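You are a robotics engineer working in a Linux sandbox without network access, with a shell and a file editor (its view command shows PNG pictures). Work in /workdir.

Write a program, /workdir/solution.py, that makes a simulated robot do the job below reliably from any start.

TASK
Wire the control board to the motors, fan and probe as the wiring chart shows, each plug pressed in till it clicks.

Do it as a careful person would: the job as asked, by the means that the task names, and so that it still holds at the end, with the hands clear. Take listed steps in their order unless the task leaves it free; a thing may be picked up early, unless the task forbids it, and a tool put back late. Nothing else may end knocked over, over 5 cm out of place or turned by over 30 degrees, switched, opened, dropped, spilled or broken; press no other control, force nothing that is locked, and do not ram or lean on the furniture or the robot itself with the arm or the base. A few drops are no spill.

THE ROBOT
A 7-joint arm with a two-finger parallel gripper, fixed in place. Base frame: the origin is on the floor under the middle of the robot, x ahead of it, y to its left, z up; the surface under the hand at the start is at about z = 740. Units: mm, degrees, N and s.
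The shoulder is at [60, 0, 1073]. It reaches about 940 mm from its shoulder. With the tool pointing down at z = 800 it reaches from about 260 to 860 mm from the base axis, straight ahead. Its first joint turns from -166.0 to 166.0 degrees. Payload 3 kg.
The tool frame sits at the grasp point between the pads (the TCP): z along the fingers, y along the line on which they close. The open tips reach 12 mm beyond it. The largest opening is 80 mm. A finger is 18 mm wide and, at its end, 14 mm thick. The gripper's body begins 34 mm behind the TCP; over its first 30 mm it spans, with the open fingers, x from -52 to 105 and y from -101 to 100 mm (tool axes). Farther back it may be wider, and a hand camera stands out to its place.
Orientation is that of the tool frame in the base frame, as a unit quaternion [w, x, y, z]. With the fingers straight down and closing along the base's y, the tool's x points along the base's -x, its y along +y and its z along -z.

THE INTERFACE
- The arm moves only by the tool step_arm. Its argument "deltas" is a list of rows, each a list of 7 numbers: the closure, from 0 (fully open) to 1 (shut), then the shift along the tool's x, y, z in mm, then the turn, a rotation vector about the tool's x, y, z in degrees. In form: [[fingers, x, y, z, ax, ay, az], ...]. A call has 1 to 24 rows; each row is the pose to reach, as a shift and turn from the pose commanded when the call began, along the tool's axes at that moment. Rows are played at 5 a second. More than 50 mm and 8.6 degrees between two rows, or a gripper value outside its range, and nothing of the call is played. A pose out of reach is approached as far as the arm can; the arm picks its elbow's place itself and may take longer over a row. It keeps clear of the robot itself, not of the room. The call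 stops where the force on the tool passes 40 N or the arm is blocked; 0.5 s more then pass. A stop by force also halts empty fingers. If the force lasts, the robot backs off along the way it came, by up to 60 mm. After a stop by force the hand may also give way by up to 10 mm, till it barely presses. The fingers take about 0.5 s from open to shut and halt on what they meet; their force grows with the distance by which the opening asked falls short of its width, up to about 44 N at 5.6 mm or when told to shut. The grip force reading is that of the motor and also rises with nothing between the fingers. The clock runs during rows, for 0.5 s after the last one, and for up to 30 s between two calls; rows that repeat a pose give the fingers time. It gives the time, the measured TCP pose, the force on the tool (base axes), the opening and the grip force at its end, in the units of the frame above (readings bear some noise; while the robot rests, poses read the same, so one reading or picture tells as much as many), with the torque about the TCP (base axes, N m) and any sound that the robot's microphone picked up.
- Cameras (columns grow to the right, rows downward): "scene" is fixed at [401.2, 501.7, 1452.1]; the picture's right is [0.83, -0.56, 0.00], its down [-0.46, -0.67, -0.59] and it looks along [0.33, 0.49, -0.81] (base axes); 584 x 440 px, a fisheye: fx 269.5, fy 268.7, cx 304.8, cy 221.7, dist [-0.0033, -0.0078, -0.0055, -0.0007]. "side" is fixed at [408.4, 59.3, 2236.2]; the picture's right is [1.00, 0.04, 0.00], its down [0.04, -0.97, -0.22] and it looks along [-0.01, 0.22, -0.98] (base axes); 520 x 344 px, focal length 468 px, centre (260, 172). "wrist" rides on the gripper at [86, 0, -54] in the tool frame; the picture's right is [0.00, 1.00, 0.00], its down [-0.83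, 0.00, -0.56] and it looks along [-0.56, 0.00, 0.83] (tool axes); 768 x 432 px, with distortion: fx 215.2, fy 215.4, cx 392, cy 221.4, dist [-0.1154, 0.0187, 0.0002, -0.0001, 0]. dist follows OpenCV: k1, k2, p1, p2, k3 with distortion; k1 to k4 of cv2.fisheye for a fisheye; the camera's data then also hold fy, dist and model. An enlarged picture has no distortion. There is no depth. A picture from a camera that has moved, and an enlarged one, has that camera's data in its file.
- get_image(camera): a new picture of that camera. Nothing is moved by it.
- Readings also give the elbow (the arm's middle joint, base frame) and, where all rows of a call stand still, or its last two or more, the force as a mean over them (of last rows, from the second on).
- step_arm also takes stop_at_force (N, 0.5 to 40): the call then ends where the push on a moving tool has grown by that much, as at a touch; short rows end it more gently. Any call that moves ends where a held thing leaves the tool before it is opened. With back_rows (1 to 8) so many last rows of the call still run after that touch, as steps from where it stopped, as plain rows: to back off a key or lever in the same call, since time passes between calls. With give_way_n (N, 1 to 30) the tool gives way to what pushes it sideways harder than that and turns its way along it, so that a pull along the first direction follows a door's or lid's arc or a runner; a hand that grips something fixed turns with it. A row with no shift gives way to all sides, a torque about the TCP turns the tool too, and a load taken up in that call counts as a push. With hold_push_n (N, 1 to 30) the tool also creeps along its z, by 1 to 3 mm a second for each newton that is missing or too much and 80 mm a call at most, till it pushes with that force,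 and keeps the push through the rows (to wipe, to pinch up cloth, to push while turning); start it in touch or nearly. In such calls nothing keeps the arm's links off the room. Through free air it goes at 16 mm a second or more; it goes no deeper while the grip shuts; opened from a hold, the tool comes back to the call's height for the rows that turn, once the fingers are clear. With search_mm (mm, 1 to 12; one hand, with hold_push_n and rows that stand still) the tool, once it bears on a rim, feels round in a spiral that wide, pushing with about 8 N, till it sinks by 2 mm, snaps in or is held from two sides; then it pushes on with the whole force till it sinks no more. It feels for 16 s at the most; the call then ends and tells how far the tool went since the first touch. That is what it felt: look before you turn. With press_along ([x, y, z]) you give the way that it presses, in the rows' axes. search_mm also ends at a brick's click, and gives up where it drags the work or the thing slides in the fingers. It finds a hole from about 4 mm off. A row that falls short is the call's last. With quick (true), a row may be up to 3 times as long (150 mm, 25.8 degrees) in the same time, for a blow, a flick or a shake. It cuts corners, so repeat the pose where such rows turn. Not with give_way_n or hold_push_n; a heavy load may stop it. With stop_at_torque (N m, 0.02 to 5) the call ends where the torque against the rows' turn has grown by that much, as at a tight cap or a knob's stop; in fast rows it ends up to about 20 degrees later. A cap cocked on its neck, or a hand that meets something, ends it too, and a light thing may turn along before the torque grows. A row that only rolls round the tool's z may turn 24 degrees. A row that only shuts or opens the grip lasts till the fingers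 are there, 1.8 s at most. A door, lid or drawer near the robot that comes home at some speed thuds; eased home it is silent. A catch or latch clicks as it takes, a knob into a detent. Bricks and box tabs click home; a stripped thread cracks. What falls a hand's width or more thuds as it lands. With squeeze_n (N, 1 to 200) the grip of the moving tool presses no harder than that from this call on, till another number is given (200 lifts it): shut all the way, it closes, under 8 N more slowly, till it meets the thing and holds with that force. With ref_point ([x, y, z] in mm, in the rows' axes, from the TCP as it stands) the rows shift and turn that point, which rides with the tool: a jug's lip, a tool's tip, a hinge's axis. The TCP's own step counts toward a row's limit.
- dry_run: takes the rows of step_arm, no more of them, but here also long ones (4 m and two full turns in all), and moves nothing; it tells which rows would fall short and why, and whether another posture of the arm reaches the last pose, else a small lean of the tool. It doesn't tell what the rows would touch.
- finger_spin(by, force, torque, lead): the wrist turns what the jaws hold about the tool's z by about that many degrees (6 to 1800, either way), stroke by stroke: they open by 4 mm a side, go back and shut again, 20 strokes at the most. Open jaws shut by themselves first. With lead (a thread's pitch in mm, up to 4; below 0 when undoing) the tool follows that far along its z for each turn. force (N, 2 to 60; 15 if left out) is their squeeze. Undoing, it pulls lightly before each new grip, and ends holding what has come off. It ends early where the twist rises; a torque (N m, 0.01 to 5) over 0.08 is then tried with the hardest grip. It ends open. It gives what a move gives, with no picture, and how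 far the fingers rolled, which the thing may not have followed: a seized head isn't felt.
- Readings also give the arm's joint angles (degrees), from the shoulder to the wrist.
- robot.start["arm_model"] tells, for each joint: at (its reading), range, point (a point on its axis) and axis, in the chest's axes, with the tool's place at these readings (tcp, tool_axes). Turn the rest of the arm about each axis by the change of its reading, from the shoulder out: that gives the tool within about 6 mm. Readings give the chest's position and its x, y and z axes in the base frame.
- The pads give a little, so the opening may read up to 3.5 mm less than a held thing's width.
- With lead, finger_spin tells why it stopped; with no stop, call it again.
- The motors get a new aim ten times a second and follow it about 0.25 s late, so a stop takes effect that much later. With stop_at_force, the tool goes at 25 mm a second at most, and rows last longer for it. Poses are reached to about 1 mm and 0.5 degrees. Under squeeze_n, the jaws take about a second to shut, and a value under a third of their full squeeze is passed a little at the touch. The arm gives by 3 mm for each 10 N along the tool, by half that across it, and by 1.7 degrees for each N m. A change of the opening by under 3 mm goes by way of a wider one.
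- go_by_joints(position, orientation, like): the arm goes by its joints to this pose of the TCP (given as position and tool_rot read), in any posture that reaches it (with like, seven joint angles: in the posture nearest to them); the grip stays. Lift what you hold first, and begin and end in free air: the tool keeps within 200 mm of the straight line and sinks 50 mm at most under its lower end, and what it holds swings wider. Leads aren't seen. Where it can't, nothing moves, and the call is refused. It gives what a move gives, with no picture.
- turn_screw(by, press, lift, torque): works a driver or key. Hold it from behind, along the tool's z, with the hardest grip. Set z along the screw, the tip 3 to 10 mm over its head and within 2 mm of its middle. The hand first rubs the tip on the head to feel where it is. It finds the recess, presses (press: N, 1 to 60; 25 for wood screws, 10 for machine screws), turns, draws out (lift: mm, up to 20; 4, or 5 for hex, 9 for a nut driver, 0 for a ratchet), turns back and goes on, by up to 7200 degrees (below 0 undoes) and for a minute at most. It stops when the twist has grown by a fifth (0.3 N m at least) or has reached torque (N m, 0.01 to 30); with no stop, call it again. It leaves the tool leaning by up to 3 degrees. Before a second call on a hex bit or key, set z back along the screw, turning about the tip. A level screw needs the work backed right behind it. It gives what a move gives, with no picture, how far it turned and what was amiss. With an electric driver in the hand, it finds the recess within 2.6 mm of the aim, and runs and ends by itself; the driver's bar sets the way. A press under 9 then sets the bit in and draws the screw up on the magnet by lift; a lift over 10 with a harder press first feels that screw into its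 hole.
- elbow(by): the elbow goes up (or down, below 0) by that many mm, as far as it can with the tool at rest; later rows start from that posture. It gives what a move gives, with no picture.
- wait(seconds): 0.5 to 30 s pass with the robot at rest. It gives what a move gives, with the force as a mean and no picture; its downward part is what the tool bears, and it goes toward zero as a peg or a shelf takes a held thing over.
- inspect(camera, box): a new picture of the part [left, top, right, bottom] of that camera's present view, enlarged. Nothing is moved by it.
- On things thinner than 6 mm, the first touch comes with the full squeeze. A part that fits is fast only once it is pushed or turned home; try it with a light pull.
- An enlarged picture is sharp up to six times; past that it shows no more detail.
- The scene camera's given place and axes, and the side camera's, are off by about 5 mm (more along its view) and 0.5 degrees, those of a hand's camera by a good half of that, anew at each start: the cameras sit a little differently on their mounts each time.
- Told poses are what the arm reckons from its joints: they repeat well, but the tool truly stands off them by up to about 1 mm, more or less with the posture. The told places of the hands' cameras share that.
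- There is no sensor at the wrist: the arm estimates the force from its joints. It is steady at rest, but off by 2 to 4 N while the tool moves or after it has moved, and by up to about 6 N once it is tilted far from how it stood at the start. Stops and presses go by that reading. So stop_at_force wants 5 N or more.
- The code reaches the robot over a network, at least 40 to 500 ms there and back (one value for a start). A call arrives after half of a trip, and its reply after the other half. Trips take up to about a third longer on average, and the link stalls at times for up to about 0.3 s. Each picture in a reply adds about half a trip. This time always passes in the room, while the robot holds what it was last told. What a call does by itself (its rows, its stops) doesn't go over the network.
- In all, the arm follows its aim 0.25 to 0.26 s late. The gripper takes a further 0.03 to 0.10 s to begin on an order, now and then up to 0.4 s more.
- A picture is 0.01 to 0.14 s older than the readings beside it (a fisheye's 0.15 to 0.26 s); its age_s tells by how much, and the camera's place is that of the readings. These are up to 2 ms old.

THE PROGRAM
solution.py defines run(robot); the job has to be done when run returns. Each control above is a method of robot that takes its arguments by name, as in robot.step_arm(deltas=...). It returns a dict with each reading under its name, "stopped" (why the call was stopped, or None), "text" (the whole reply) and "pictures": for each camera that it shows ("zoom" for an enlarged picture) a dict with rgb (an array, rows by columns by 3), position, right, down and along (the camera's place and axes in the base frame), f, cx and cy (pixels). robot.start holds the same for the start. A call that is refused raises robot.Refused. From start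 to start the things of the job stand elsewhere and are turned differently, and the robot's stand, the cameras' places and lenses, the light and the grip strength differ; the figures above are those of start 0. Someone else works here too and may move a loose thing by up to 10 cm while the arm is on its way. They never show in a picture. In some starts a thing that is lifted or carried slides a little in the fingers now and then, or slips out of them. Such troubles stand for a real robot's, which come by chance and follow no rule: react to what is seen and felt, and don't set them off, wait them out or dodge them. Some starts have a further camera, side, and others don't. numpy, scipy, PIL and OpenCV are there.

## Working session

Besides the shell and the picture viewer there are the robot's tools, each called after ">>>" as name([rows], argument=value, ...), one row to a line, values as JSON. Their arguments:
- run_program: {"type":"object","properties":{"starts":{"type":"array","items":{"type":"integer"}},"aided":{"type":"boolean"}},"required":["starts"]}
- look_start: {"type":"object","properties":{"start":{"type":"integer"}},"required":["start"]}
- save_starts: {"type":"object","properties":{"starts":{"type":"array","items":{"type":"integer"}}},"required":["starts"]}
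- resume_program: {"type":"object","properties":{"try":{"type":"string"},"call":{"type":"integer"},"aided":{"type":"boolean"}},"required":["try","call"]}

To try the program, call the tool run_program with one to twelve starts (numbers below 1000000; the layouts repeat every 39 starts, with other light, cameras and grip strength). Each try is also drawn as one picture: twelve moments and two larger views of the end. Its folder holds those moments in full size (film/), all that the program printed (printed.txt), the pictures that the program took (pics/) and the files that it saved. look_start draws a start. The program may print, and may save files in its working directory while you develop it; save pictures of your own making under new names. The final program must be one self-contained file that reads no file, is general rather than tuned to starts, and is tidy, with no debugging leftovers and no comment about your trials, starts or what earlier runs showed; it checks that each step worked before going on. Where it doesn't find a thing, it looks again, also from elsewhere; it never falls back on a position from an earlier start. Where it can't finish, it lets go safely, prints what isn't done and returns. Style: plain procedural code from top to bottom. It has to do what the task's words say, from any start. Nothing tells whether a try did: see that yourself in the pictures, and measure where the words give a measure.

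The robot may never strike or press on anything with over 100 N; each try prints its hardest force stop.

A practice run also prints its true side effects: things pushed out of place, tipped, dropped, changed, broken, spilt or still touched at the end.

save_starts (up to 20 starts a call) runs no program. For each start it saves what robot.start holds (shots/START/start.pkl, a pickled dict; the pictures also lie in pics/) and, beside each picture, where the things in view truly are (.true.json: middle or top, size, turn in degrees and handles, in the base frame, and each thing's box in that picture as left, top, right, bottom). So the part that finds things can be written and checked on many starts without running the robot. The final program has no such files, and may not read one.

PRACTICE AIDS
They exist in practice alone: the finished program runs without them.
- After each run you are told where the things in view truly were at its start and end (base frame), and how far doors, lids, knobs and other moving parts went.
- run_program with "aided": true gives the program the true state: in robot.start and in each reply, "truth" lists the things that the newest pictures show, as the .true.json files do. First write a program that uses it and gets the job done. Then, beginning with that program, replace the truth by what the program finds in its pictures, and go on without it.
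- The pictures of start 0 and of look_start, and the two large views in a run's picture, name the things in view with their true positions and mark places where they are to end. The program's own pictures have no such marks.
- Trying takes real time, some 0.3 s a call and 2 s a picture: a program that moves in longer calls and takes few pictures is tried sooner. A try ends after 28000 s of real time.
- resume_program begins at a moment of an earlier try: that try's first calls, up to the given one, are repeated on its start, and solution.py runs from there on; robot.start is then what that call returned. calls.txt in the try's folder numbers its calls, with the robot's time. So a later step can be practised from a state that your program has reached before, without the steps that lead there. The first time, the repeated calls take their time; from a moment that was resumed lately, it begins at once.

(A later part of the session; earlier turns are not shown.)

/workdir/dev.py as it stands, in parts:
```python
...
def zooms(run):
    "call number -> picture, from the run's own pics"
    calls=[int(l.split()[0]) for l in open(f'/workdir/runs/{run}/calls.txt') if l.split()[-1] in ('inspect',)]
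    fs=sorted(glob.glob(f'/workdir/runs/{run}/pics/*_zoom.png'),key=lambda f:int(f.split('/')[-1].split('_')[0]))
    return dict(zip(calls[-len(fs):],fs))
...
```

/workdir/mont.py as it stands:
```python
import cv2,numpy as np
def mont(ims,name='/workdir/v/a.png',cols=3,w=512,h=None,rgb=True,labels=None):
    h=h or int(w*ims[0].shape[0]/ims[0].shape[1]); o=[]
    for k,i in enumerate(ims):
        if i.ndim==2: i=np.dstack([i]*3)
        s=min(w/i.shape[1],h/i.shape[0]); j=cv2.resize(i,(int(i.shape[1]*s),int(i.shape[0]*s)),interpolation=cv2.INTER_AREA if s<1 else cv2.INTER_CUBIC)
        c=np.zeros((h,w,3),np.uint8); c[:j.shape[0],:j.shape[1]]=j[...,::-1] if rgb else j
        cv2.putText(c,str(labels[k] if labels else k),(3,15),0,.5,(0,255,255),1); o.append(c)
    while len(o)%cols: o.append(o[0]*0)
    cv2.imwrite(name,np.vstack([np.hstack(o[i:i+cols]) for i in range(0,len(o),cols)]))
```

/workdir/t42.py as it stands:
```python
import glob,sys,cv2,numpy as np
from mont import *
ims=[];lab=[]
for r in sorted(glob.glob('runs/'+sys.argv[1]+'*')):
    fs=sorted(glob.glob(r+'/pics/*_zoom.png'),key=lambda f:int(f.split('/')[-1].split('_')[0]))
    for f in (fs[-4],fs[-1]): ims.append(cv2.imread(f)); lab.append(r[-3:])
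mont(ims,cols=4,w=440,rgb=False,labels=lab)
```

View /workdir/v/a.png

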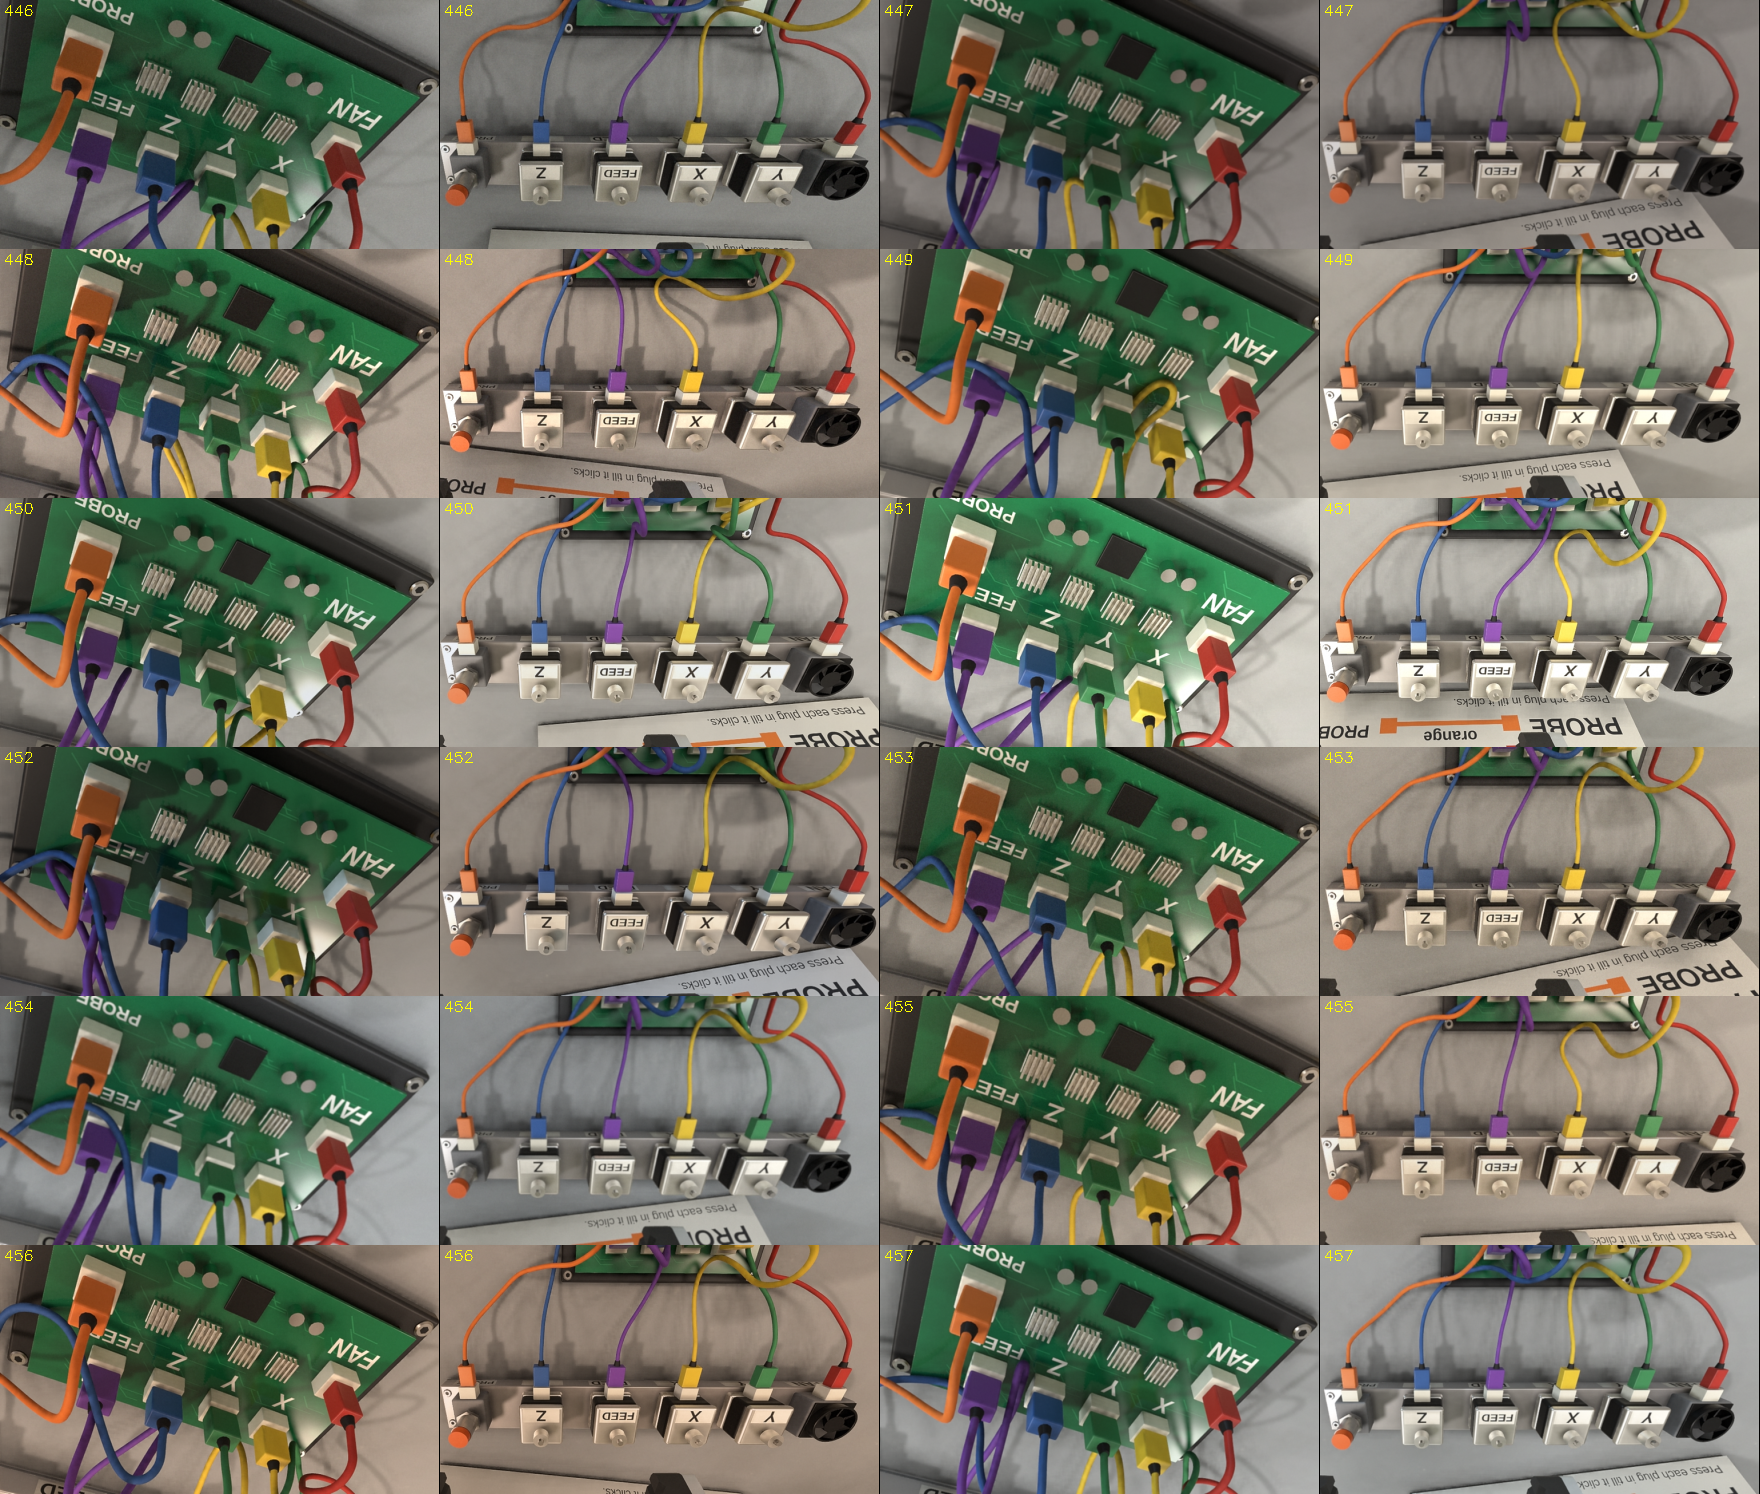

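>>> run_program(starts=[458,459,460,461,462,463,464,465,466,467,468,469])

```text
start 458: the program ran to its end; ended at 2212 s after 1463 calls; force stops 1, the hardest at 40 N; side effects: none; picture: runs/056_start458/film.png
truly, at the start (base frame, mm): yellow lead middle [645.0, 212.0, 742.0]; yellow plug middle [559.0, 321.0, 745.0], turned 40.0 degrees; yellow plug middle [731.0, 104.0, 745.0], turned -141.0 degrees; green lead middle [192.0, 707.0, 742.0]; green plug middle [109.0, 818.0, 745.0], turned 38.0 degrees; green plug middle [278.0, 599.0, 745.0], turned -142.0 degrees; blue lead middle [252.0, 673.0, 742.0]; blue plug middle [182.0, 793.0, 745.0], turned 31.0 degrees; blue plug middle [326.0, 556.0, 745.0], turned -149.0 degrees; purple lead middle [597.0, 275.0, 743.0]; purple plug middle [464.0, 308.0, 745.0], turned 72.0 degrees; purple plug middle [734.0, 270.0, 745.0], turned -84.0 degrees; red lead middle [728.0, 351.0, 742.0]; red plug middle [605.0, 415.0, 745.0], turned 62.0 degrees; red plug middle [849.0, 284.0, 745.0], turned -118.0 degrees; orange lead middle [399.0, 696.0, 742.0]
truly, at the end (base frame, mm): yellow lead middle [260.0, 709.0, 759.0]; yellow plug middle [183.0, 764.0, 745.0], turned -132.0 degrees; yellow plug middle [321.0, 711.0, 748.0], turned 66.0 degrees; green lead middle [472.0, 581.0, 781.0]; green plug middle [472.0, 667.0, 776.0], turned -45.0 degrees; green plug middle [457.0, 520.0, 775.0], turned -45.0 degrees; blue lead middle [616.0, 396.0, 755.0]; blue plug middle [611.0, 317.0, 749.0], turned -78.0 degrees; blue plug middle [625.0, 511.0, 776.0], turned -31.0 degrees; purple lead middle [501.0, 516.0, 785.0]; purple plug middle [574.0, 565.0, 776.0], turned -46.0 degrees;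 purple plug middle [499.0, 478.0, 775.0], turned 133.0 degrees; red lead middle [400.0, 605.0, 786.0]; red plug middle [398.0, 522.0, 775.0], turned 135.0 degrees; red plug middle [421.0, 718.0, 776.0], turned -45.0 degrees; orange lead middle [559.0, 447.0, 783.0]
Setback: the plug did not click
Setback: the fingers found no room beside the plug
Setback: a place is out of reach
Setback: a place is out of reach
Setback: the plug did not click
Setback: the fingers found no room beside the plug
Setback: the plug does not lie as the map showed
Setback: the plug does not lie as the map showed
Setback: the plug did not click
Not plugged in: the X lead at the rail, the X lead at the board, the Z lead at the board

start 459: the program ran to its end; ended at 680 s after 412 calls; force stops 0; side effects: none; picture: runs/056_start459/film.png
truly, at the start (base frame, mm): yellow lead middle [650.0, 56.0, 742.0]; yellow plug middle [545.0, 146.0, 745.0], turned 49.0 degrees; yellow plug middle [755.0, -34.0, 745.0], turned -131.0 degrees; green lead middle [271.0, 461.0, 744.0]; green plug middle [154.0, 535.0, 745.0], turned 56.0 degrees; green plug middle [391.0, 390.0, 745.0], turned -124.0 degrees; blue lead middle [315.0, 436.0, 742.0]; blue plug middle [233.0, 547.0, 745.0], turned 46.0 degrees; blue plug middle [398.0, 325.0, 745.0], turned -139.0 degrees; purple lead middle [587.0, 204.0, 742.0]; purple plug middle [458.0, 255.0, 745.0], turned 69.0 degrees; purple plug middle [716.0, 154.0, 745.0], turned -111.0 degrees; red lead middle [759.0, 186.0, 742.0]; red plug middle [660.0, 283.0, 745.0], turned 45.0 degrees; red plug middle [855.0, 86.0, 745.0], turned -135.0 degrees; orange lead middle [397.0, 625.0, 742.0]
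truly, at the end (base frame, mm): yellow lead middle [533.0, 415.0, 796.0]; yellow plug middle [594.0, 475.0, 776.0], turned -45.0 degrees; yellow plug middle [506.0, 400.0, 775.0], turned 135.0 degrees; green lead middle [506.0, 430.0, 788.0]; green plug middle [543.0, 526.0, 776.0], turned -45.0 degrees; green plug middle [526.0, 378.0, 776.0], turned 135.0 degrees; blue lead middle [597.0, 338.0, 785.0]; blue plug middle [695.0, 373.0, 776.0], turned -45.0 degrees; blue plug middle [548.0, 357.0, 776.0], turned 135.0 degrees; purple lead middle [589.0, 354.0, 786.0]; purple plug middle [570.0, 336.0, 775.0], turned 135.0 degrees; purple plug middle [645.0, 424.0, 776.0], turned -45.0 degrees; red lead middle [479.0, 461.0, 782.0]; red plug middle [469.0, 381.0, 775.0], turned 135.0 degrees; red plug middle [492.0, 577.0, 776.0], turned -45.0 degrees; orange lead middle [632.0, 305.0, 779.0]
All twelve plugs clicked home.

start 460: the program ran to its end; ended at 621 s after 404 calls; force stops 0; side effects: none; picture: runs/056_start460/film.png
truly, at the start (base frame, mm): yellow lead middle [520.0, 86.0, 742.0]; yellow plug middle [398.0, 151.0, 745.0], turned 62.0 degrees; yellow plug middle [642.0, 20.0, 745.0], turned -118.0 degrees; green lead middle [142.0, 485.0, 742.0]; green plug middle [50.0, 589.0, 745.0], turned 43.0 degrees; green plug middle [238.0, 385.0, 745.0], turned -137.0 degrees; blue lead middle [193.0, 549.0, 742.0]; blue plug middle [132.0, 673.0, 745.0], turned 27.0 degrees; blue plug middle [259.0, 427.0, 745.0], turned -153.0 degrees; purple lead middle [577.0, 119.0, 742.0]; purple plug middle [450.0, 174.0, 745.0], turned 67.0 degrees; purple plug middle [705.0, 65.0, 745.0], turned -113.0 degrees; red lead middle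 [658.0, 195.0, 742.0]; red plug middle [546.0, 277.0, 745.0], turned 53.0 degrees; red plug middle [768.0, 110.0, 745.0], turned -127.0 degrees; orange lead middle [348.0, 524.0, 742.0]
truly, at the end (base frame, mm): yellow lead middle [427.0, 379.0, 792.0]; yellow plug middle [400.0, 365.0, 775.0], turned 136.0 degrees; yellow plug middle [487.0, 440.0, 776.0], turned -45.0 degrees; green lead middle [404.0, 391.0, 789.0]; green plug middle [420.0, 343.0, 775.0], turned 135.0 degrees; green plug middle [437.0, 490.0, 776.0], turned -45.0 degrees; blue lead middle [489.0, 306.0, 786.0]; blue plug middle [442.0, 322.0, 775.0], turned 135.0 degrees; blue plug middle [589.0, 337.0, 776.0], turned -45.0 degrees; purple lead middle [468.0, 340.0, 787.0]; purple plug middle [538.0, 388.0, 776.0], turned -45.0 degrees; purple plug middle [464.0, 301.0, 775.0], turned 135.0 degrees; red lead middle [371.0, 426.0, 781.0]; red plug middle [363.0, 346.0, 775.0], turned 135.0 degrees; red plug middle [386.0, 541.0, 776.0], turned -45.0 degrees; orange lead middle [524.0, 272.0, 781.0]
All twelve plugs clicked home.

start 461: the program ran to its end; ended at 1075 s after 548 calls; force stops 0; side effects: none; picture: runs/056_start461/film.png
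truly, at the start (base frame, mm): yellow lead middle [668.0, 196.0, 745.0]; yellow plug middle [542.0, 252.0, 745.0], turned 60.0 degrees; yellow plug middle [799.0, 152.0, 745.0], turned -105.0 degrees; green lead middle [300.0, 525.0, 742.0]; green plug middle [247.0, 653.0, 745.0], turned 23.0 degrees; green plug middle [357.0, 399.0, 745.0], turned -157.0 degrees; blue lead middle [237.0, 499.0, 742.0]; blue plug middle [170.0, 620.0, 745.0], turned 30.0 degrees; blue plug middle [309.0, 381.0, 745.0], turned -150.0 degrees; purple lead middle [676.0, 238.0, 743.0]; purple plug middle [631.0, 369.0, 745.0], turned 21.0 degrees; purple plug middle [718.0, 105.0, 745.0], turned -163.0 degrees; red lead middle [711.0, 153.0, 742.0]; red plug middle [648.0, 276.0, 745.0], turned 24.0 degrees; red plug middle [772.0, 29.0, 745.0], turned -153.0 degrees; orange lead middle [290.0, 656.0, 742.0]
truly, at the end (base frame, mm): yellow lead middle [499.0, 450.0, 796.0]; yellow plug middle [558.0, 510.0, 776.0], turned -45.0 degrees; yellow plug middle [471.0, 436.0, 775.0], turned 135.0 degrees; green lead middle [476.0, 462.0, 789.0]; green plug middle [507.0, 561.0, 775.0], turned -45.0 degrees; green plug middle [492.0, 414.0, 775.0], turned 135.0 degrees; blue lead middle [568.0, 363.0, 778.0]; blue plug middle [513.0, 392.0, 775.0], turned 135.0 degrees; blue plug middle [660.0, 408.0, 776.0], turned -45.0 degrees; purple lead middle [550.0, 397.0, 797.0]; purple plug middle [535.0, 372.0, 774.0], turned 135.0 degrees; purple plug middle [609.0, 459.0, 776.0], turned -45.0 degrees; red lead middle [442.0, 496.0, 781.0]; red plug middle [433.0, 416.0, 775.0], turned 135.0 degrees; red plug middle [456.0, 612.0, 776.0], turned -45.0 degrees; orange lead middle [595.0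, 346.0, 778.0]
All twelve plugs clicked home.

start 462: the program ran to its end; ended at 647 s after 445 calls; force stops 0; side effects: none; picture: runs/056_start462/film.png
truly, at the start (base frame, mm): yellow lead middle [572.0, 112.0, 742.0]; yellow plug middle [476.0, 212.0, 745.0], turned 43.0 degrees; yellow plug middle [667.0, 11.0, 745.0], turned -136.0 degrees; green lead middle [240.0, 459.0, 742.0]; green plug middle [158.0, 571.0, 745.0], turned 37.0 degrees; green plug middle [325.0, 350.0, 745.0], turned -143.0 degrees; blue lead middle [336.0, 606.0, 742.0]; blue plug middle [281.0, 733.0, 745.0], turned 24.0 degrees; blue plug middle [395.0, 481.0, 745.0], turned -156.0 degrees; purple lead middle [694.0, 276.0, 743.0]; purple plug middle [628.0, 398.0, 745.0], turned 31.0 degrees; purple plug middle [753.0, 151.0, 745.0], turned -158.0 degrees; red lead middle [780.0, 160.0, 742.0]; red plug middle [667.0, 241.0, 745.0], turned 53.0 degrees; red plug middle [890.0, 76.0, 745.0], turned -127.0 degrees; orange lead middle [438.0, 585.0, 742.0]
truly, at the end (base frame, mm): yellow lead middle [544.0, 409.0, 792.0]; yellow plug middle [506.0, 400.0, 775.0], turned 136.0 degrees; yellow plug middle [594.0, 475.0, 776.0], turned -45.0 degrees; green lead middle [509.0, 426.0, 788.0]; green plug middle [526.0, 377.0, 776.0], turned 135.0 degrees; green plug middle [542.0, 526.0, 776.0], turned -45.0 degrees; blue lead middle [595.0, 342.0, 787.0]; blue plug middle [548.0, 356.0, 775.0], turned 135.0 degrees; blue plug middle [695.0, 373.0, 776.0], turned -45.0 degrees; purple lead middle [586.0, 363.0, 798.0]; purple plug middle [570.0, 337.0, 775.0], turned 135.0 degrees; purple plug middle [645.0, 424.0, 776.0], turned -45.0 degrees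; red lead middle [472.0, 462.0, 779.0]; red plug middle [468.0, 381.0, 775.0], turned 135.0 degrees; red plug middle [492.0, 577.0, 776.0], turned -45.0 degrees; orange lead middle [631.0, 308.0, 778.0]
All twelve plugs clicked home.

start 463: the program ran to its end; ended at 830 s after 523 calls; force stops 0; side effects: none; picture: runs/056_start463/film.png
truly, at the start (base frame, mm): yellow lead middle [568.0, 128.0, 742.0]; yellow plug middle [454.0, 208.0, 745.0], turned 55.0 degrees; yellow plug middle [681.0, 49.0, 745.0], turned -125.0 degrees; green lead middle [141.0, 450.0, 742.0]; green plug middle [68.0, 568.0, 745.0], turned 33.0 degrees; green plug middle [218.0, 335.0, 745.0], turned -147.0 degrees; blue lead middle [217.0, 640.0, 743.0]; blue plug middle [135.0, 752.0, 745.0], turned 40.0 degrees; blue plug middle [282.0, 519.0, 745.0], turned -162.0 degrees; purple lead middle [524.0, 187.0, 742.0]; purple plug middle [421.0, 279.0, 745.0], turned 48.0 degrees; purple plug middle [628.0, 95.0, 745.0], turned -132.0 degrees; red lead middle [609.0, 202.0, 742.0]; red plug middle [490.0, 273.0, 745.0], turned 58.0 degrees; red plug middle [726.0, 127.0, 745.0], turned -122.0 degrees; orange lead middle [250.0, 591.0, 742.0]
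truly, at the end (base frame, mm): yellow lead middle [363.0, 450.0, 791.0]; yellow plug middle [329.0, 435.0, 775.0], turned 135.0 degrees; yellow plug middle [417.0, 510.0, 776.0], turned -45.0 degrees; green lead middle [331.0, 463.0, 790.0]; green plug middle [366.0, 561.0, 776.0], turned -45.0 degrees; green plug middle [350.0, 413.0, 775.0], turned 135.0 degrees; blue lead middle [420.0, 374.0, 788.0]; blue plug middle [519.0, 408.0, 776.0], turned -45.0 degrees; blue plug middle [371.0, 392.0, 776.0], turned 135.0 degrees; purple lead middle [395.0, 410.0, 787.0]; purple plug middle [468.0, 459.0, 776.0], turned -45.0 degrees; purple plug middle [393.0, 372.0, 775.0], turned 135.0 degrees; red lead middle [302.0, 496.0, 782.0]; red plug middle [292.0, 416.0, 775.0], turned 135.0 degrees; red plug middle [315.0, 612.0, 776.0], turned -45.0 degrees; orange lead middle [453.0, 342.0, 783.0]
All twelve plugs clicked home.

start 464: the program ran to its end; ended at 823 s after 517 calls; force stops 0; side effects: none; picture: runs/056_start464/film.png
truly, at the start (base frame, mm): yellow lead middle [728.0, 112.0, 742.0]; yellow plug middle [596.0, 153.0, 745.0], turned 73.0 degrees; yellow plug middle [861.0, 71.0, 745.0], turned -107.0 degrees; green lead middle [298.0, 390.0, 742.0]; green plug middle [211.0, 499.0, 745.0], turned 40.0 degrees; green plug middle [388.0, 285.0, 745.0], turned -140.0 degrees; blue lead middle [299.0, 572.0, 742.0]; blue plug middle [192.0, 660.0, 745.0], turned 52.0 degrees; blue plug middle [409.0, 488.0, 745.0], turned -128.0 degrees; purple lead middle [813.0, 207.0, 742.0]; purple plug middle [698.0, 284.0, 745.0], turned 57.0 degrees; purple plug middle [929.0, 131.0, 745.0], turned -123.0 degrees; red lead middle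 [791.0, 154.0, 742.0]; red plug middle [670.0, 220.0, 745.0], turned 60.0 degrees; red plug middle [910.0, 83.0, 745.0], turned -120.0 degrees; orange lead middle [332.0, 604.0, 742.0]
truly, at the end (base frame, mm): yellow lead middle [531.0, 418.0, 797.0]; yellow plug middle [594.0, 475.0, 776.0], turned -45.0 degrees; yellow plug middle [506.0, 400.0, 775.0], turned 136.0 degrees; green lead middle [503.0, 431.0, 786.0]; green plug middle [543.0, 526.0, 776.0], turned -45.0 degrees; green plug middle [526.0, 378.0, 775.0], turned 135.0 degrees; blue lead middle [596.0, 340.0, 786.0]; blue plug middle [548.0, 357.0, 775.0], turned 135.0 degrees; blue plug middle [695.0, 373.0, 776.0], turned -45.0 degrees; purple lead middle [611.0, 338.0, 784.0]; purple plug middle [644.0, 424.0, 776.0], turned -45.0 degrees; purple plug middle [570.0, 336.0, 775.0], turned 135.0 degrees; red lead middle [477.0, 463.0, 782.0]; red plug middle [492.0, 577.0, 776.0], turned -45.0 degrees; red plug middle [469.0, 381.0, 775.0], turned 135.0 degrees; orange lead middle [631.0, 309.0, 778.0]
All twelve plugs clicked home.

start 465: the program ran to its end; ended at 884 s after 579 calls; force stops 0; side effects: none; picture: runs/056_start465/film.png
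truly, at the start (base frame, mm): yellow lead middle [583.0, 170.0, 742.0]; yellow plug middle [468.0, 246.0, 745.0], turned 56.0 degrees; yellow plug middle [699.0, 93.0, 745.0], turned -124.0 degrees; green lead middle [311.0, 427.0, 742.0]; green plug middle [248.0, 551.0, 745.0], turned 28.0 degrees; green plug middle [378.0, 306.0, 745.0], turned -152.0 degrees; blue lead middle [325.0, 608.0, 742.0]; blue plug middle [267.0, 734.0, 745.0], turned 26.0 degrees; blue plug middle [388.0, 485.0, 745.0], turned -154.0 degrees; purple lead middle [718.0, 304.0, 742.0]; purple plug middle [627.0, 408.0, 745.0], turned 41.0 degrees; purple plug middle [810.0, 200.0, 745.0], turned -139.0 degrees; red lead middle [704.0, 364.0, 742.0]; red plug middle [599.0, 455.0, 745.0], turned 48.0 degrees; orange lead middle [413.0, 664.0, 742.0]; orange plug middle [344.0, 784.0, 745.0], turned 29.0 degrees
truly, at the end (base frame, mm): yellow lead middle [497.0, 449.0, 796.0]; yellow plug middle [558.0, 510.0, 776.0], turned -45.0 degrees; yellow plug middle [471.0, 436.0, 774.0], turned 135.0 degrees; green lead middle [477.0, 462.0, 790.0]; green plug middle [507.0, 561.0, 776.0], turned -45.0 degrees; green plug middle [491.0, 413.0, 776.0], turned 135.0 degrees; blue lead middle [560.0, 376.0, 784.0]; blue plug middle [512.0, 392.0, 775.0], turned 135.0 degrees; blue plug middle [660.0, 408.0, 776.0], turned -45.0 degrees; purple lead middle [537.0, 413.0, 785.0]; purple plug middle [535.0, 372.0, 775.0], turned 135.0 degrees; purple plug middle [609.0, 459.0, 776.0], turned -45.0 degrees; red lead middle [436.0, 502.0, 780.0]; red plug middle [456.0, 612.0, 776.0], turned -45.0 degrees; red plug middle [433.0, 416.0, 775.0], turned 135.0 degrees; orange lead middle [595.0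, 341.0, 781.0]
Setback: the plug lies on its side
Setback: the plug lies on its side
All twelve plugs clicked home.

start 466: the program ran to its end; ended at 644 s after 437 calls; force stops 0; side effects: none; picture: runs/056_start466/film.png
truly, at the start (base frame, mm): yellow lead middle [452.0, 109.0, 742.0]; yellow plug middle [352.0, 205.0, 745.0], turned 46.0 degrees; yellow plug middle [551.0, 12.0, 745.0], turned -134.0 degrees; green lead middle [49.0, 541.0, 742.0]; green plug middle [-15.0, 664.0, 745.0], turned 28.0 degrees; green plug middle [117.0, 420.0, 745.0], turned -152.0 degrees; blue lead middle [203.0, 588.0, 742.0]; blue plug middle [83.0, 657.0, 745.0], turned 61.0 degrees; blue plug middle [326.0, 524.0, 745.0], turned -119.0 degrees; purple lead middle [497.0, 171.0, 742.0]; purple plug middle [422.0, 287.0, 745.0], turned 33.0 degrees; purple plug middle [572.0, 55.0, 745.0], turned -147.0 degrees; red lead middle [625.0, 237.0, 742.0]; red plug middle [513.0, 318.0, 745.0], turned 53.0 degrees; red plug middle [735.0, 153.0, 745.0], turned -127.0 degrees; orange lead middle [172.0, 663.0, 742.0]
truly, at the end (base frame, mm): yellow lead middle [368.0, 447.0, 790.0]; yellow plug middle [329.0, 435.0, 775.0], turned 135.0 degrees; yellow plug middle [417.0, 510.0, 776.0], turned -45.0 degrees; green lead middle [333.0, 463.0, 790.0]; green plug middle [350.0, 413.0, 775.0], turned 135.0 degrees; green plug middle [366.0, 561.0, 776.0], turned -45.0 degrees; blue lead middle [420.0, 374.0, 788.0]; blue plug middle [519.0, 408.0, 776.0], turned -45.0 degrees; blue plug middle [371.0, 392.0, 775.0], turned 135.0 degrees; purple lead middle [409.0, 395.0, 797.0]; purple plug middle [393.0, 372.0, 775.0], turned 135.0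 degrees; purple plug middle [468.0, 459.0, 776.0], turned -45.0 degrees; red lead middle [301.0, 497.0, 784.0]; red plug middle [292.0, 416.0, 775.0], turned 135.0 degrees; red plug middle [315.0, 612.0, 776.0], turned -45.0 degrees; orange lead middle [453.0, 344.0, 780.0]
Setback: the lead slipped from the fingers
All twelve plugs clicked home.

start 467: the program ran to its end; ended at 612 s after 410 calls; force stops 0; side effects: none; picture: runs/056_start467/film.png
truly, at the start (base frame, mm): yellow lead middle [489.0, -216.0, 742.0]; yellow plug middle [444.0, -84.0, 745.0], turned 19.0 degrees; yellow plug middle [534.0, -347.0, 745.0], turned -161.0 degrees; green lead middle [397.0, 388.0, 742.0]; green plug middle [404.0, 527.0, 745.0], turned -2.0 degrees; green plug middle [394.0, 250.0, 745.0], turned 178.0 degrees; blue lead middle [459.0, 285.0, 742.0]; blue plug middle [528.0, 405.0, 745.0], turned -29.0 degrees; blue plug middle [394.0, 163.0, 745.0], turned 151.0 degrees; purple lead middle [513.0, -176.0, 743.0]; purple plug middle [560.0, -46.0, 745.0], turned -19.0 degrees; purple plug middle [467.0, -307.0, 745.0], turned 161.0 degrees; red lead middle [581.0, -162.0, 742.0]; red plug middle [602.0, -25.0, 745.0], turned -10.0 degrees; red plug middle [556.0, -299.0, 745.0], turned 170.0 degrees; orange lead middle [606.0, 337.0, 742.0]
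truly, at the end (base frame, mm): yellow lead middle [571.0, 112.0, 795.0]; yellow plug middle [655.0, 116.0, 776.0], turned -90.0 degrees; yellow plug middle [541.0, 125.0, 775.0], turned 91.0 degrees; green lead middle [562.0, 141.0, 789.0]; green plug middle [539.0, 95.0, 775.0], turned 90.0 degrees; green plug middle [655.0, 188.0, 776.0], turned -90.0 degrees; blue lead middle [564.0, 19.0, 784.0]; blue plug middle [655.0, -28.0, 776.0], turned -90.0 degrees; blue plug middle [541.0, 65.0, 775.0], turned 88.0 degrees; purple lead middle [570.0, 51.0, 793.0]; purple plug middle [541.0, 35.0, 775.0], turned 90.0 degrees; purple plug middle [655.0, 44.0, 777.0], turned -90.0 degrees; red lead middle [565.0, 188.0, 782.0]; red plug middle [501.0, 138.0, 775.0], turned 90.0 degrees; red plug middle [655.0, 260.0, 776.0], turned -90.0 degrees; orange lead middle [564.0, -27.0, 781.0]
All twelve plugs clicked home.

start 468: the program ran to its end; ended at 717 s after 408 calls; force stops 0; side effects: none; picture: runs/056_start468/film.png
truly, at the start (base frame, mm): yellow lead middle [748.0, 181.0, 742.0]; yellow plug middle [620.0, 235.0, 745.0], turned 67.0 degrees; yellow plug middle [875.0, 127.0, 745.0], turned -114.0 degrees; green lead middle [243.0, 562.0, 742.0]; green plug middle [130.0, 643.0, 745.0], turned 55.0 degrees; green plug middle [359.0, 486.0, 745.0], turned -125.0 degrees; blue lead middle [336.0, 613.0, 742.0]; blue plug middle [212.0, 675.0, 745.0], turned 64.0 degrees; blue plug middle [462.0, 555.0, 745.0], turned -116.0 degrees; purple lead middle [759.0, 262.0, 744.0]; purple plug middle [715.0, 393.0, 745.0], turned 13.0 degrees; purple plug middle [809.0, 133.0, 745.0], turned -161.0 degrees; red lead middle [766.0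, 320.0, 742.0]; red plug middle [669.0, 418.0, 745.0], turned 38.0 degrees; red plug middle [863.0, 222.0, 745.0], turned -137.0 degrees; orange lead middle [424.0, 682.0, 742.0]
truly, at the end (base frame, mm): yellow lead middle [532.0, 490.0, 797.0]; yellow plug middle [593.0, 546.0, 776.0], turned -45.0 degrees; yellow plug middle [506.0, 471.0, 775.0], turned 135.0 degrees; green lead middle [510.0, 497.0, 789.0]; green plug middle [526.0, 448.0, 775.0], turned 135.0 degrees; green plug middle [543.0, 597.0, 776.0], turned -45.0 degrees; blue lead middle [599.0, 409.0, 788.0]; blue plug middle [695.0, 444.0, 776.0], turned -45.0 degrees; blue plug middle [547.0, 427.0, 775.0], turned 135.0 degrees; purple lead middle [587.0, 432.0, 797.0]; purple plug middle [570.0, 408.0, 775.0], turned 135.0 degrees; purple plug middle [645.0, 495.0, 776.0], turned -45.0 degrees; red lead middle [478.0, 532.0, 781.0]; red plug middle [469.0, 452.0, 775.0], turned 135.0 degrees; red plug middle [492.0, 647.0, 776.0], turned -45.0 degrees; orange lead middle [631.0, 378.0, 777.0]
All twelve plugs clicked home.

start 469: the program ran to its end; ended at 662 s after 440 calls; force stops 0; side effects: none; picture: runs/056_start469/film.png
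truly, at the start (base frame, mm): yellow lead middle [571.0, 156.0, 742.0]; yellow plug middle [476.0, 256.0, 745.0], turned 44.0 degrees; yellow plug middle [666.0, 55.0, 745.0], turned -136.0 degrees; green lead middle [295.0, 504.0, 742.0]; green plug middle [241.0, 632.0, 745.0], turned 24.0 degrees; green plug middle [354.0, 379.0, 745.0], turned -156.0 degrees; blue lead middle [179.0, 564.0, 742.0]; blue plug middle [112.0, 685.0, 745.0], turned 30.0 degrees; blue plug middle [251.0, 446.0, 745.0], turned -150.0 degrees; purple lead middle [652.0, 234.0, 742.0]; purple plug middle [566.0, 342.0, 745.0], turned 39.0 degrees; purple plug middle [740.0, 126.0, 745.0], turned -141.0 degrees; red lead middle [705.0, 214.0, 742.0]; red plug middle [611.0, 316.0, 745.0], turned 42.0 degrees; orange lead middle [283.0, 707.0, 742.0]; orange plug middle [194.0, 813.0, 745.0], turned 39.0 degrees
truly, at the end (base frame, mm): yellow lead middle [465.0, 484.0, 795.0]; yellow plug middle [523.0, 546.0, 776.0], turned -45.0 degrees; yellow plug middle [435.0, 471.0, 775.0], turned 135.0 degrees; green lead middle [436.0, 501.0, 789.0]; green plug middle [472.0, 596.0, 776.0], turned -45.0 degrees; green plug middle [456.0, 449.0, 775.0], turned 135.0 degrees; blue lead middle [528.0, 404.0, 781.0]; blue plug middle [477.0, 427.0, 776.0], turned 135.0 degrees; blue plug middle [625.0, 444.0, 776.0], turned -45.0 degrees; purple lead middle [504.0, 445.0, 788.0]; purple plug middle [500.0, 407.0, 775.0], turned 135.0 degrees; purple plug middle [574.0, 494.0, 776.0], turned -45.0 degrees; red lead middle [406.0, 532.0, 784.0]; red plug middle [398.0, 452.0, 775.0], turned 135.0 degrees; red plug middle [421.0, 647.0, 776.0], turned -45.0 degrees; orange lead middle [565.0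, 383.0, 782.0]
All twelve plugs clicked home.
```

```bash
cd /workdir && python t42.py 056
```

```text
(no output)
```

View /workdir/v/a.png

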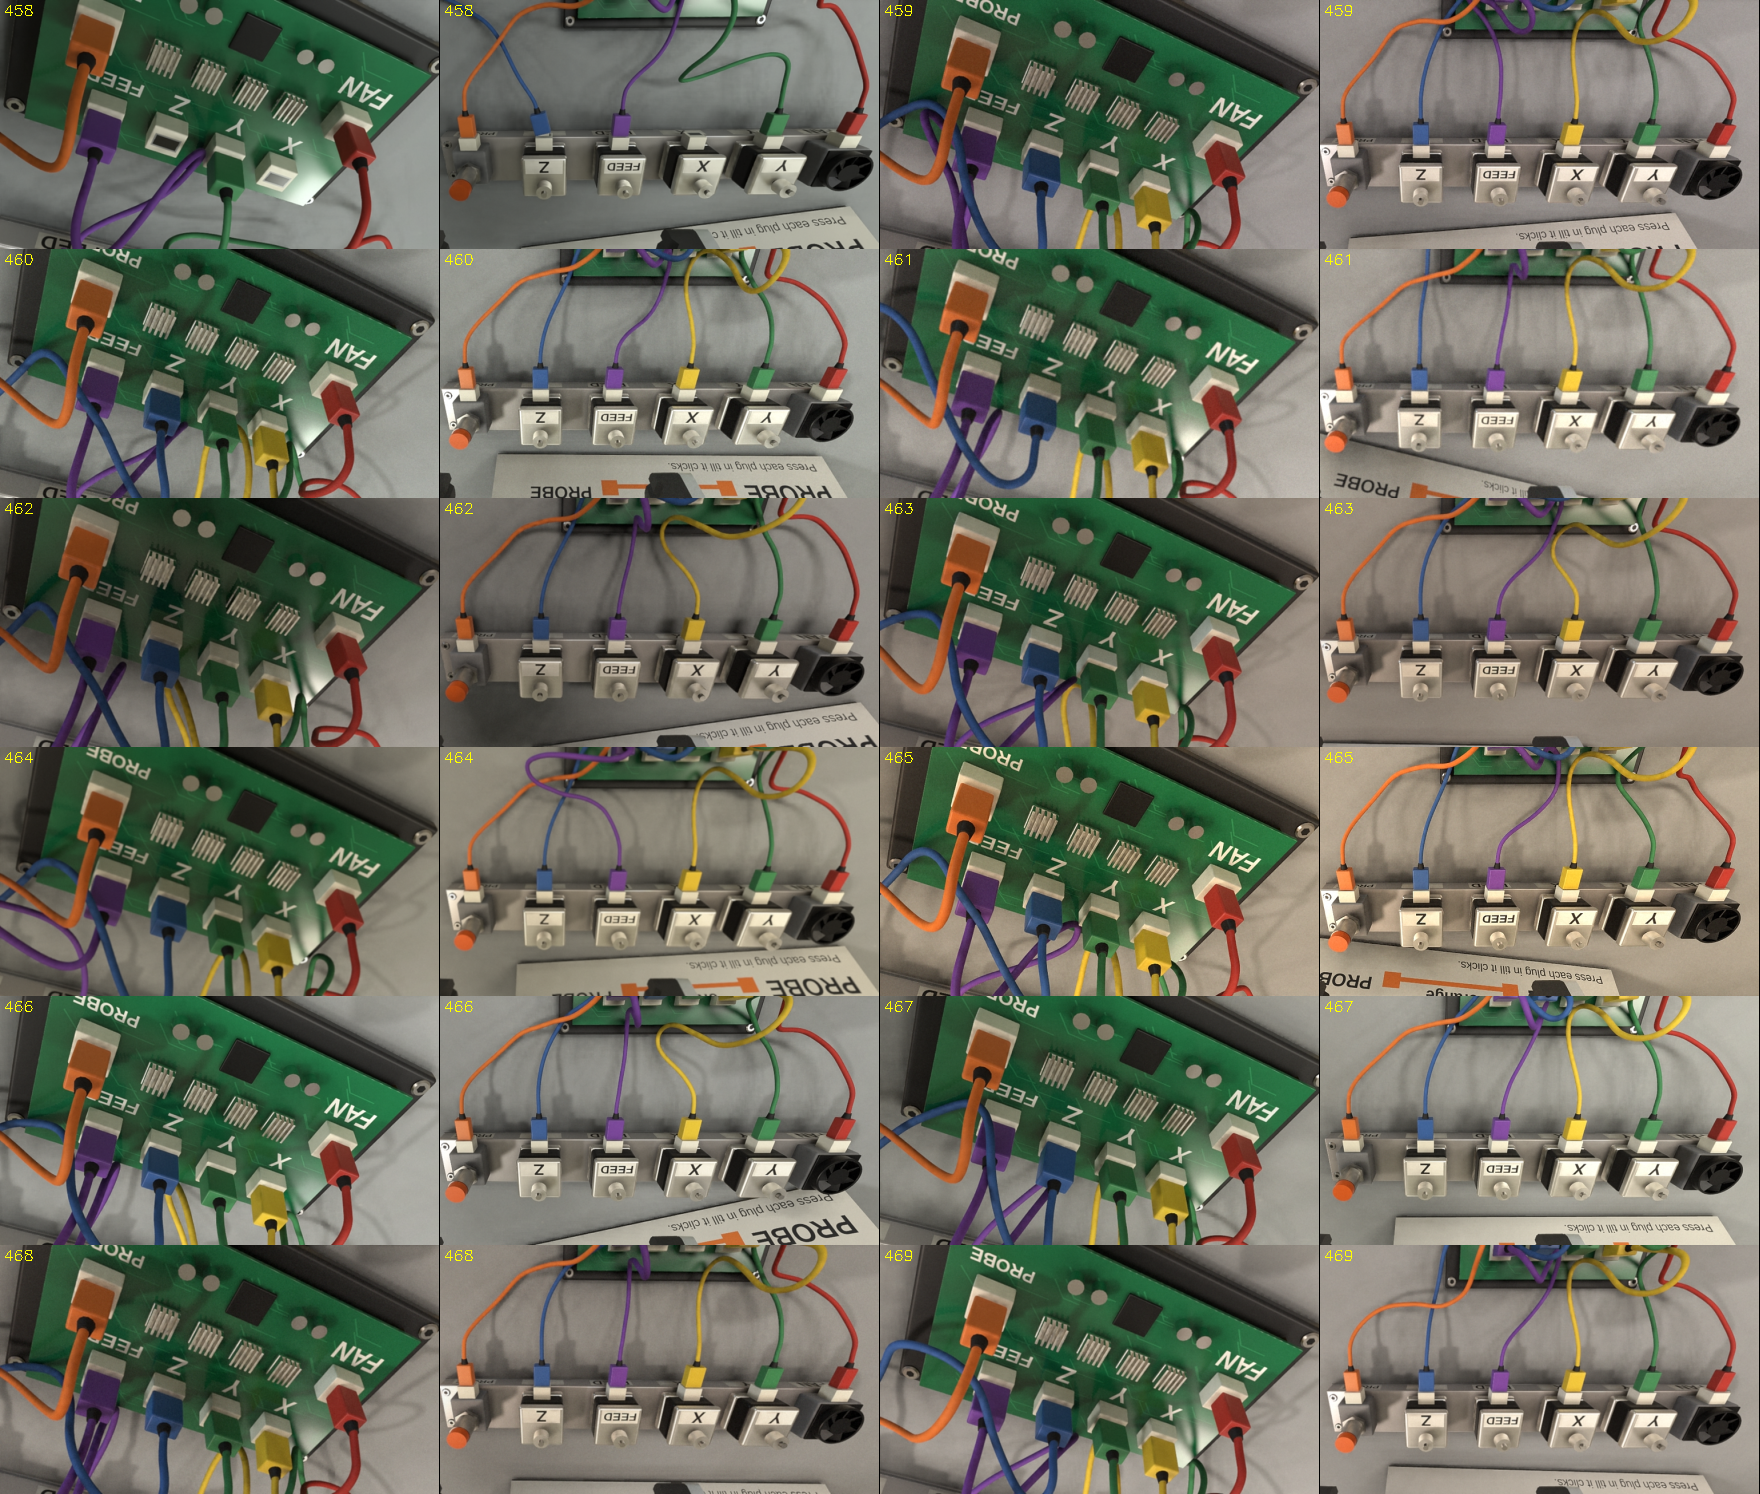

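```bash
cd /workdir && ls runs/056_start458 runs/056_start458/film; ls runs/056_start458/pics | wc -l; head -30 runs/056_start458/calls.txt; ls t4*.py t5*.py; ls shots | tr '\n' ' '
```

```text
runs/056_start458:
calls.txt
film
film.png
pics
printed.txt
solution.py

runs/056_start458/film:
00_0s.png
01_53s.png
02_102s.png
03_207s.png
04_326s.png
05_519s.png
06_713s.png
07_890s.png
08_1098s.png
09_1508s.png
10_1855s.png
11_2212s.png
794
1 3.2 s go_by_joints
2 3.2 s inspect
3 8.0 s go_by_joints
4 8.1 s inspect
5 9.7 s go_by_joints
6 11.6 s go_by_joints
7 11.7 s inspect
8 14.7 s go_by_joints
9 14.8 s inspect
10 17.8 s go_by_joints
11 17.8 s inspect
12 21.9 s go_by_joints
13 21.9 s inspect
14 23.6 s go_by_joints
15 23.7 s inspect
16 27.2 s go_by_joints
17 27.3 s inspect
18 27.5 s inspect
19 27.8 s inspect
20 30.5 s go_by_joints
21 30.6 s inspect
22 30.7 s inspect
23 35.5 s go_by_joints
24 35.6 s inspect
25 37.2 s go_by_joints
26 37.4 s inspect
27 39.1 s step_arm
28 40.7 s step_arm
29 41.9 s step_arm
30 42.0 s inspect
t4.py
t40.py
t41.py
t42.py
t43.py
t44.py
t45.py
t46.py
t47.py
t48.py
t49.py
t5.py
t50.py
t51.py
t52.py
t53.py
t54.py
t55.py
t56.py
t57.py
t58.py
0 1 10 11 12 13 14 15 16 169 17 18 19 2 20 200 201 202 203 204 205 206 207 208 209 21 210 211 212 213 214 215 216 217 218 219 22 220 221 222 223 224 225 226 227 228 229 23 230 231 232 233 234 235 236 237 238 239 24 240 241 242 243 244 245 246 247 248 249 25 250 251 252 253 254 255 256 257 258 259 26 260 261 262 263 264 265 266 267 268 269 27 270 271 272 273 274 275 276 277 278 279 28 280 281 282 283 284 285 286 287 288 289 29 290 291 292 293 294 295 296 297 298 3 30 31 32 33 34 35 36 37 38 39 397 4 400 409 421 428 5 6 7 8 9 
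```

>>> save_starts(starts=[446,451,458,461,462,463,464,465,469])

```text
shots/446: start.pkl, pics/000_scene.true.json, pics/000_wrist.true.json, pics/000_side.true.json
shots/451: start.pkl, pics/000_scene.true.json, pics/000_wrist.true.json, pics/000_side.true.json
shots/458: start.pkl, pics/000_scene.true.json, pics/000_wrist.true.json, pics/000_side.true.json
shots/461: start.pkl, pics/000_scene.true.json, pics/000_wrist.true.json, pics/000_side.true.json
shots/462: start.pkl, pics/000_scene.true.json, pics/000_wrist.true.json, pics/000_side.true.json
shots/463: start.pkl, pics/000_scene.true.json, pics/000_wrist.true.json, pics/000_side.true.json
shots/464: start.pkl, pics/000_scene.true.json, pics/000_wrist.true.json, pics/000_side.true.json
shots/465: start.pkl, pics/000_scene.true.json, pics/000_wrist.true.json, pics/000_side.true.json
shots/469: start.pkl, pics/000_scene.true.json, pics/000_wrist.true.json, pics/000_side.true.json
```

View /workdir/runs/056_start458/film.png

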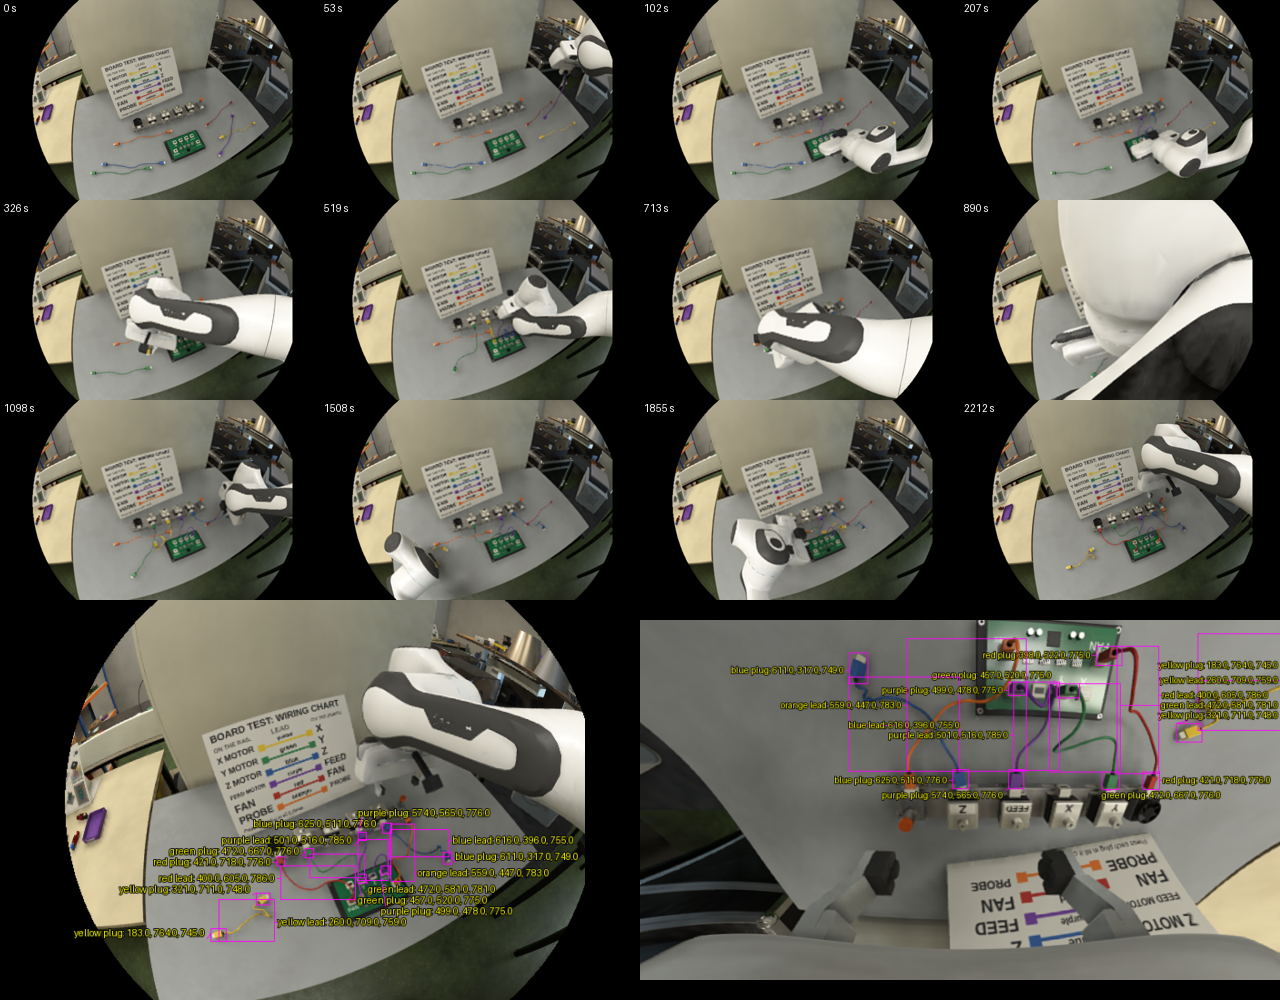

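```bash
cd /workdir && cat > t61.py <<'EOF'
from dev import *
run,a,b=sys.argv[1],int(sys.argv[2]),int(sys.argv[3])
Z=zooms(run); cs=[c for c in Z if a<=c<=b]
mont([cv2.imread(Z[c]) for c in cs],cols=7,w=270,rgb=False,labels=[str(c) for c in cs]); print(len(cs))
EOF
python t61.py 056_start458 215 400
```

```text
44
```

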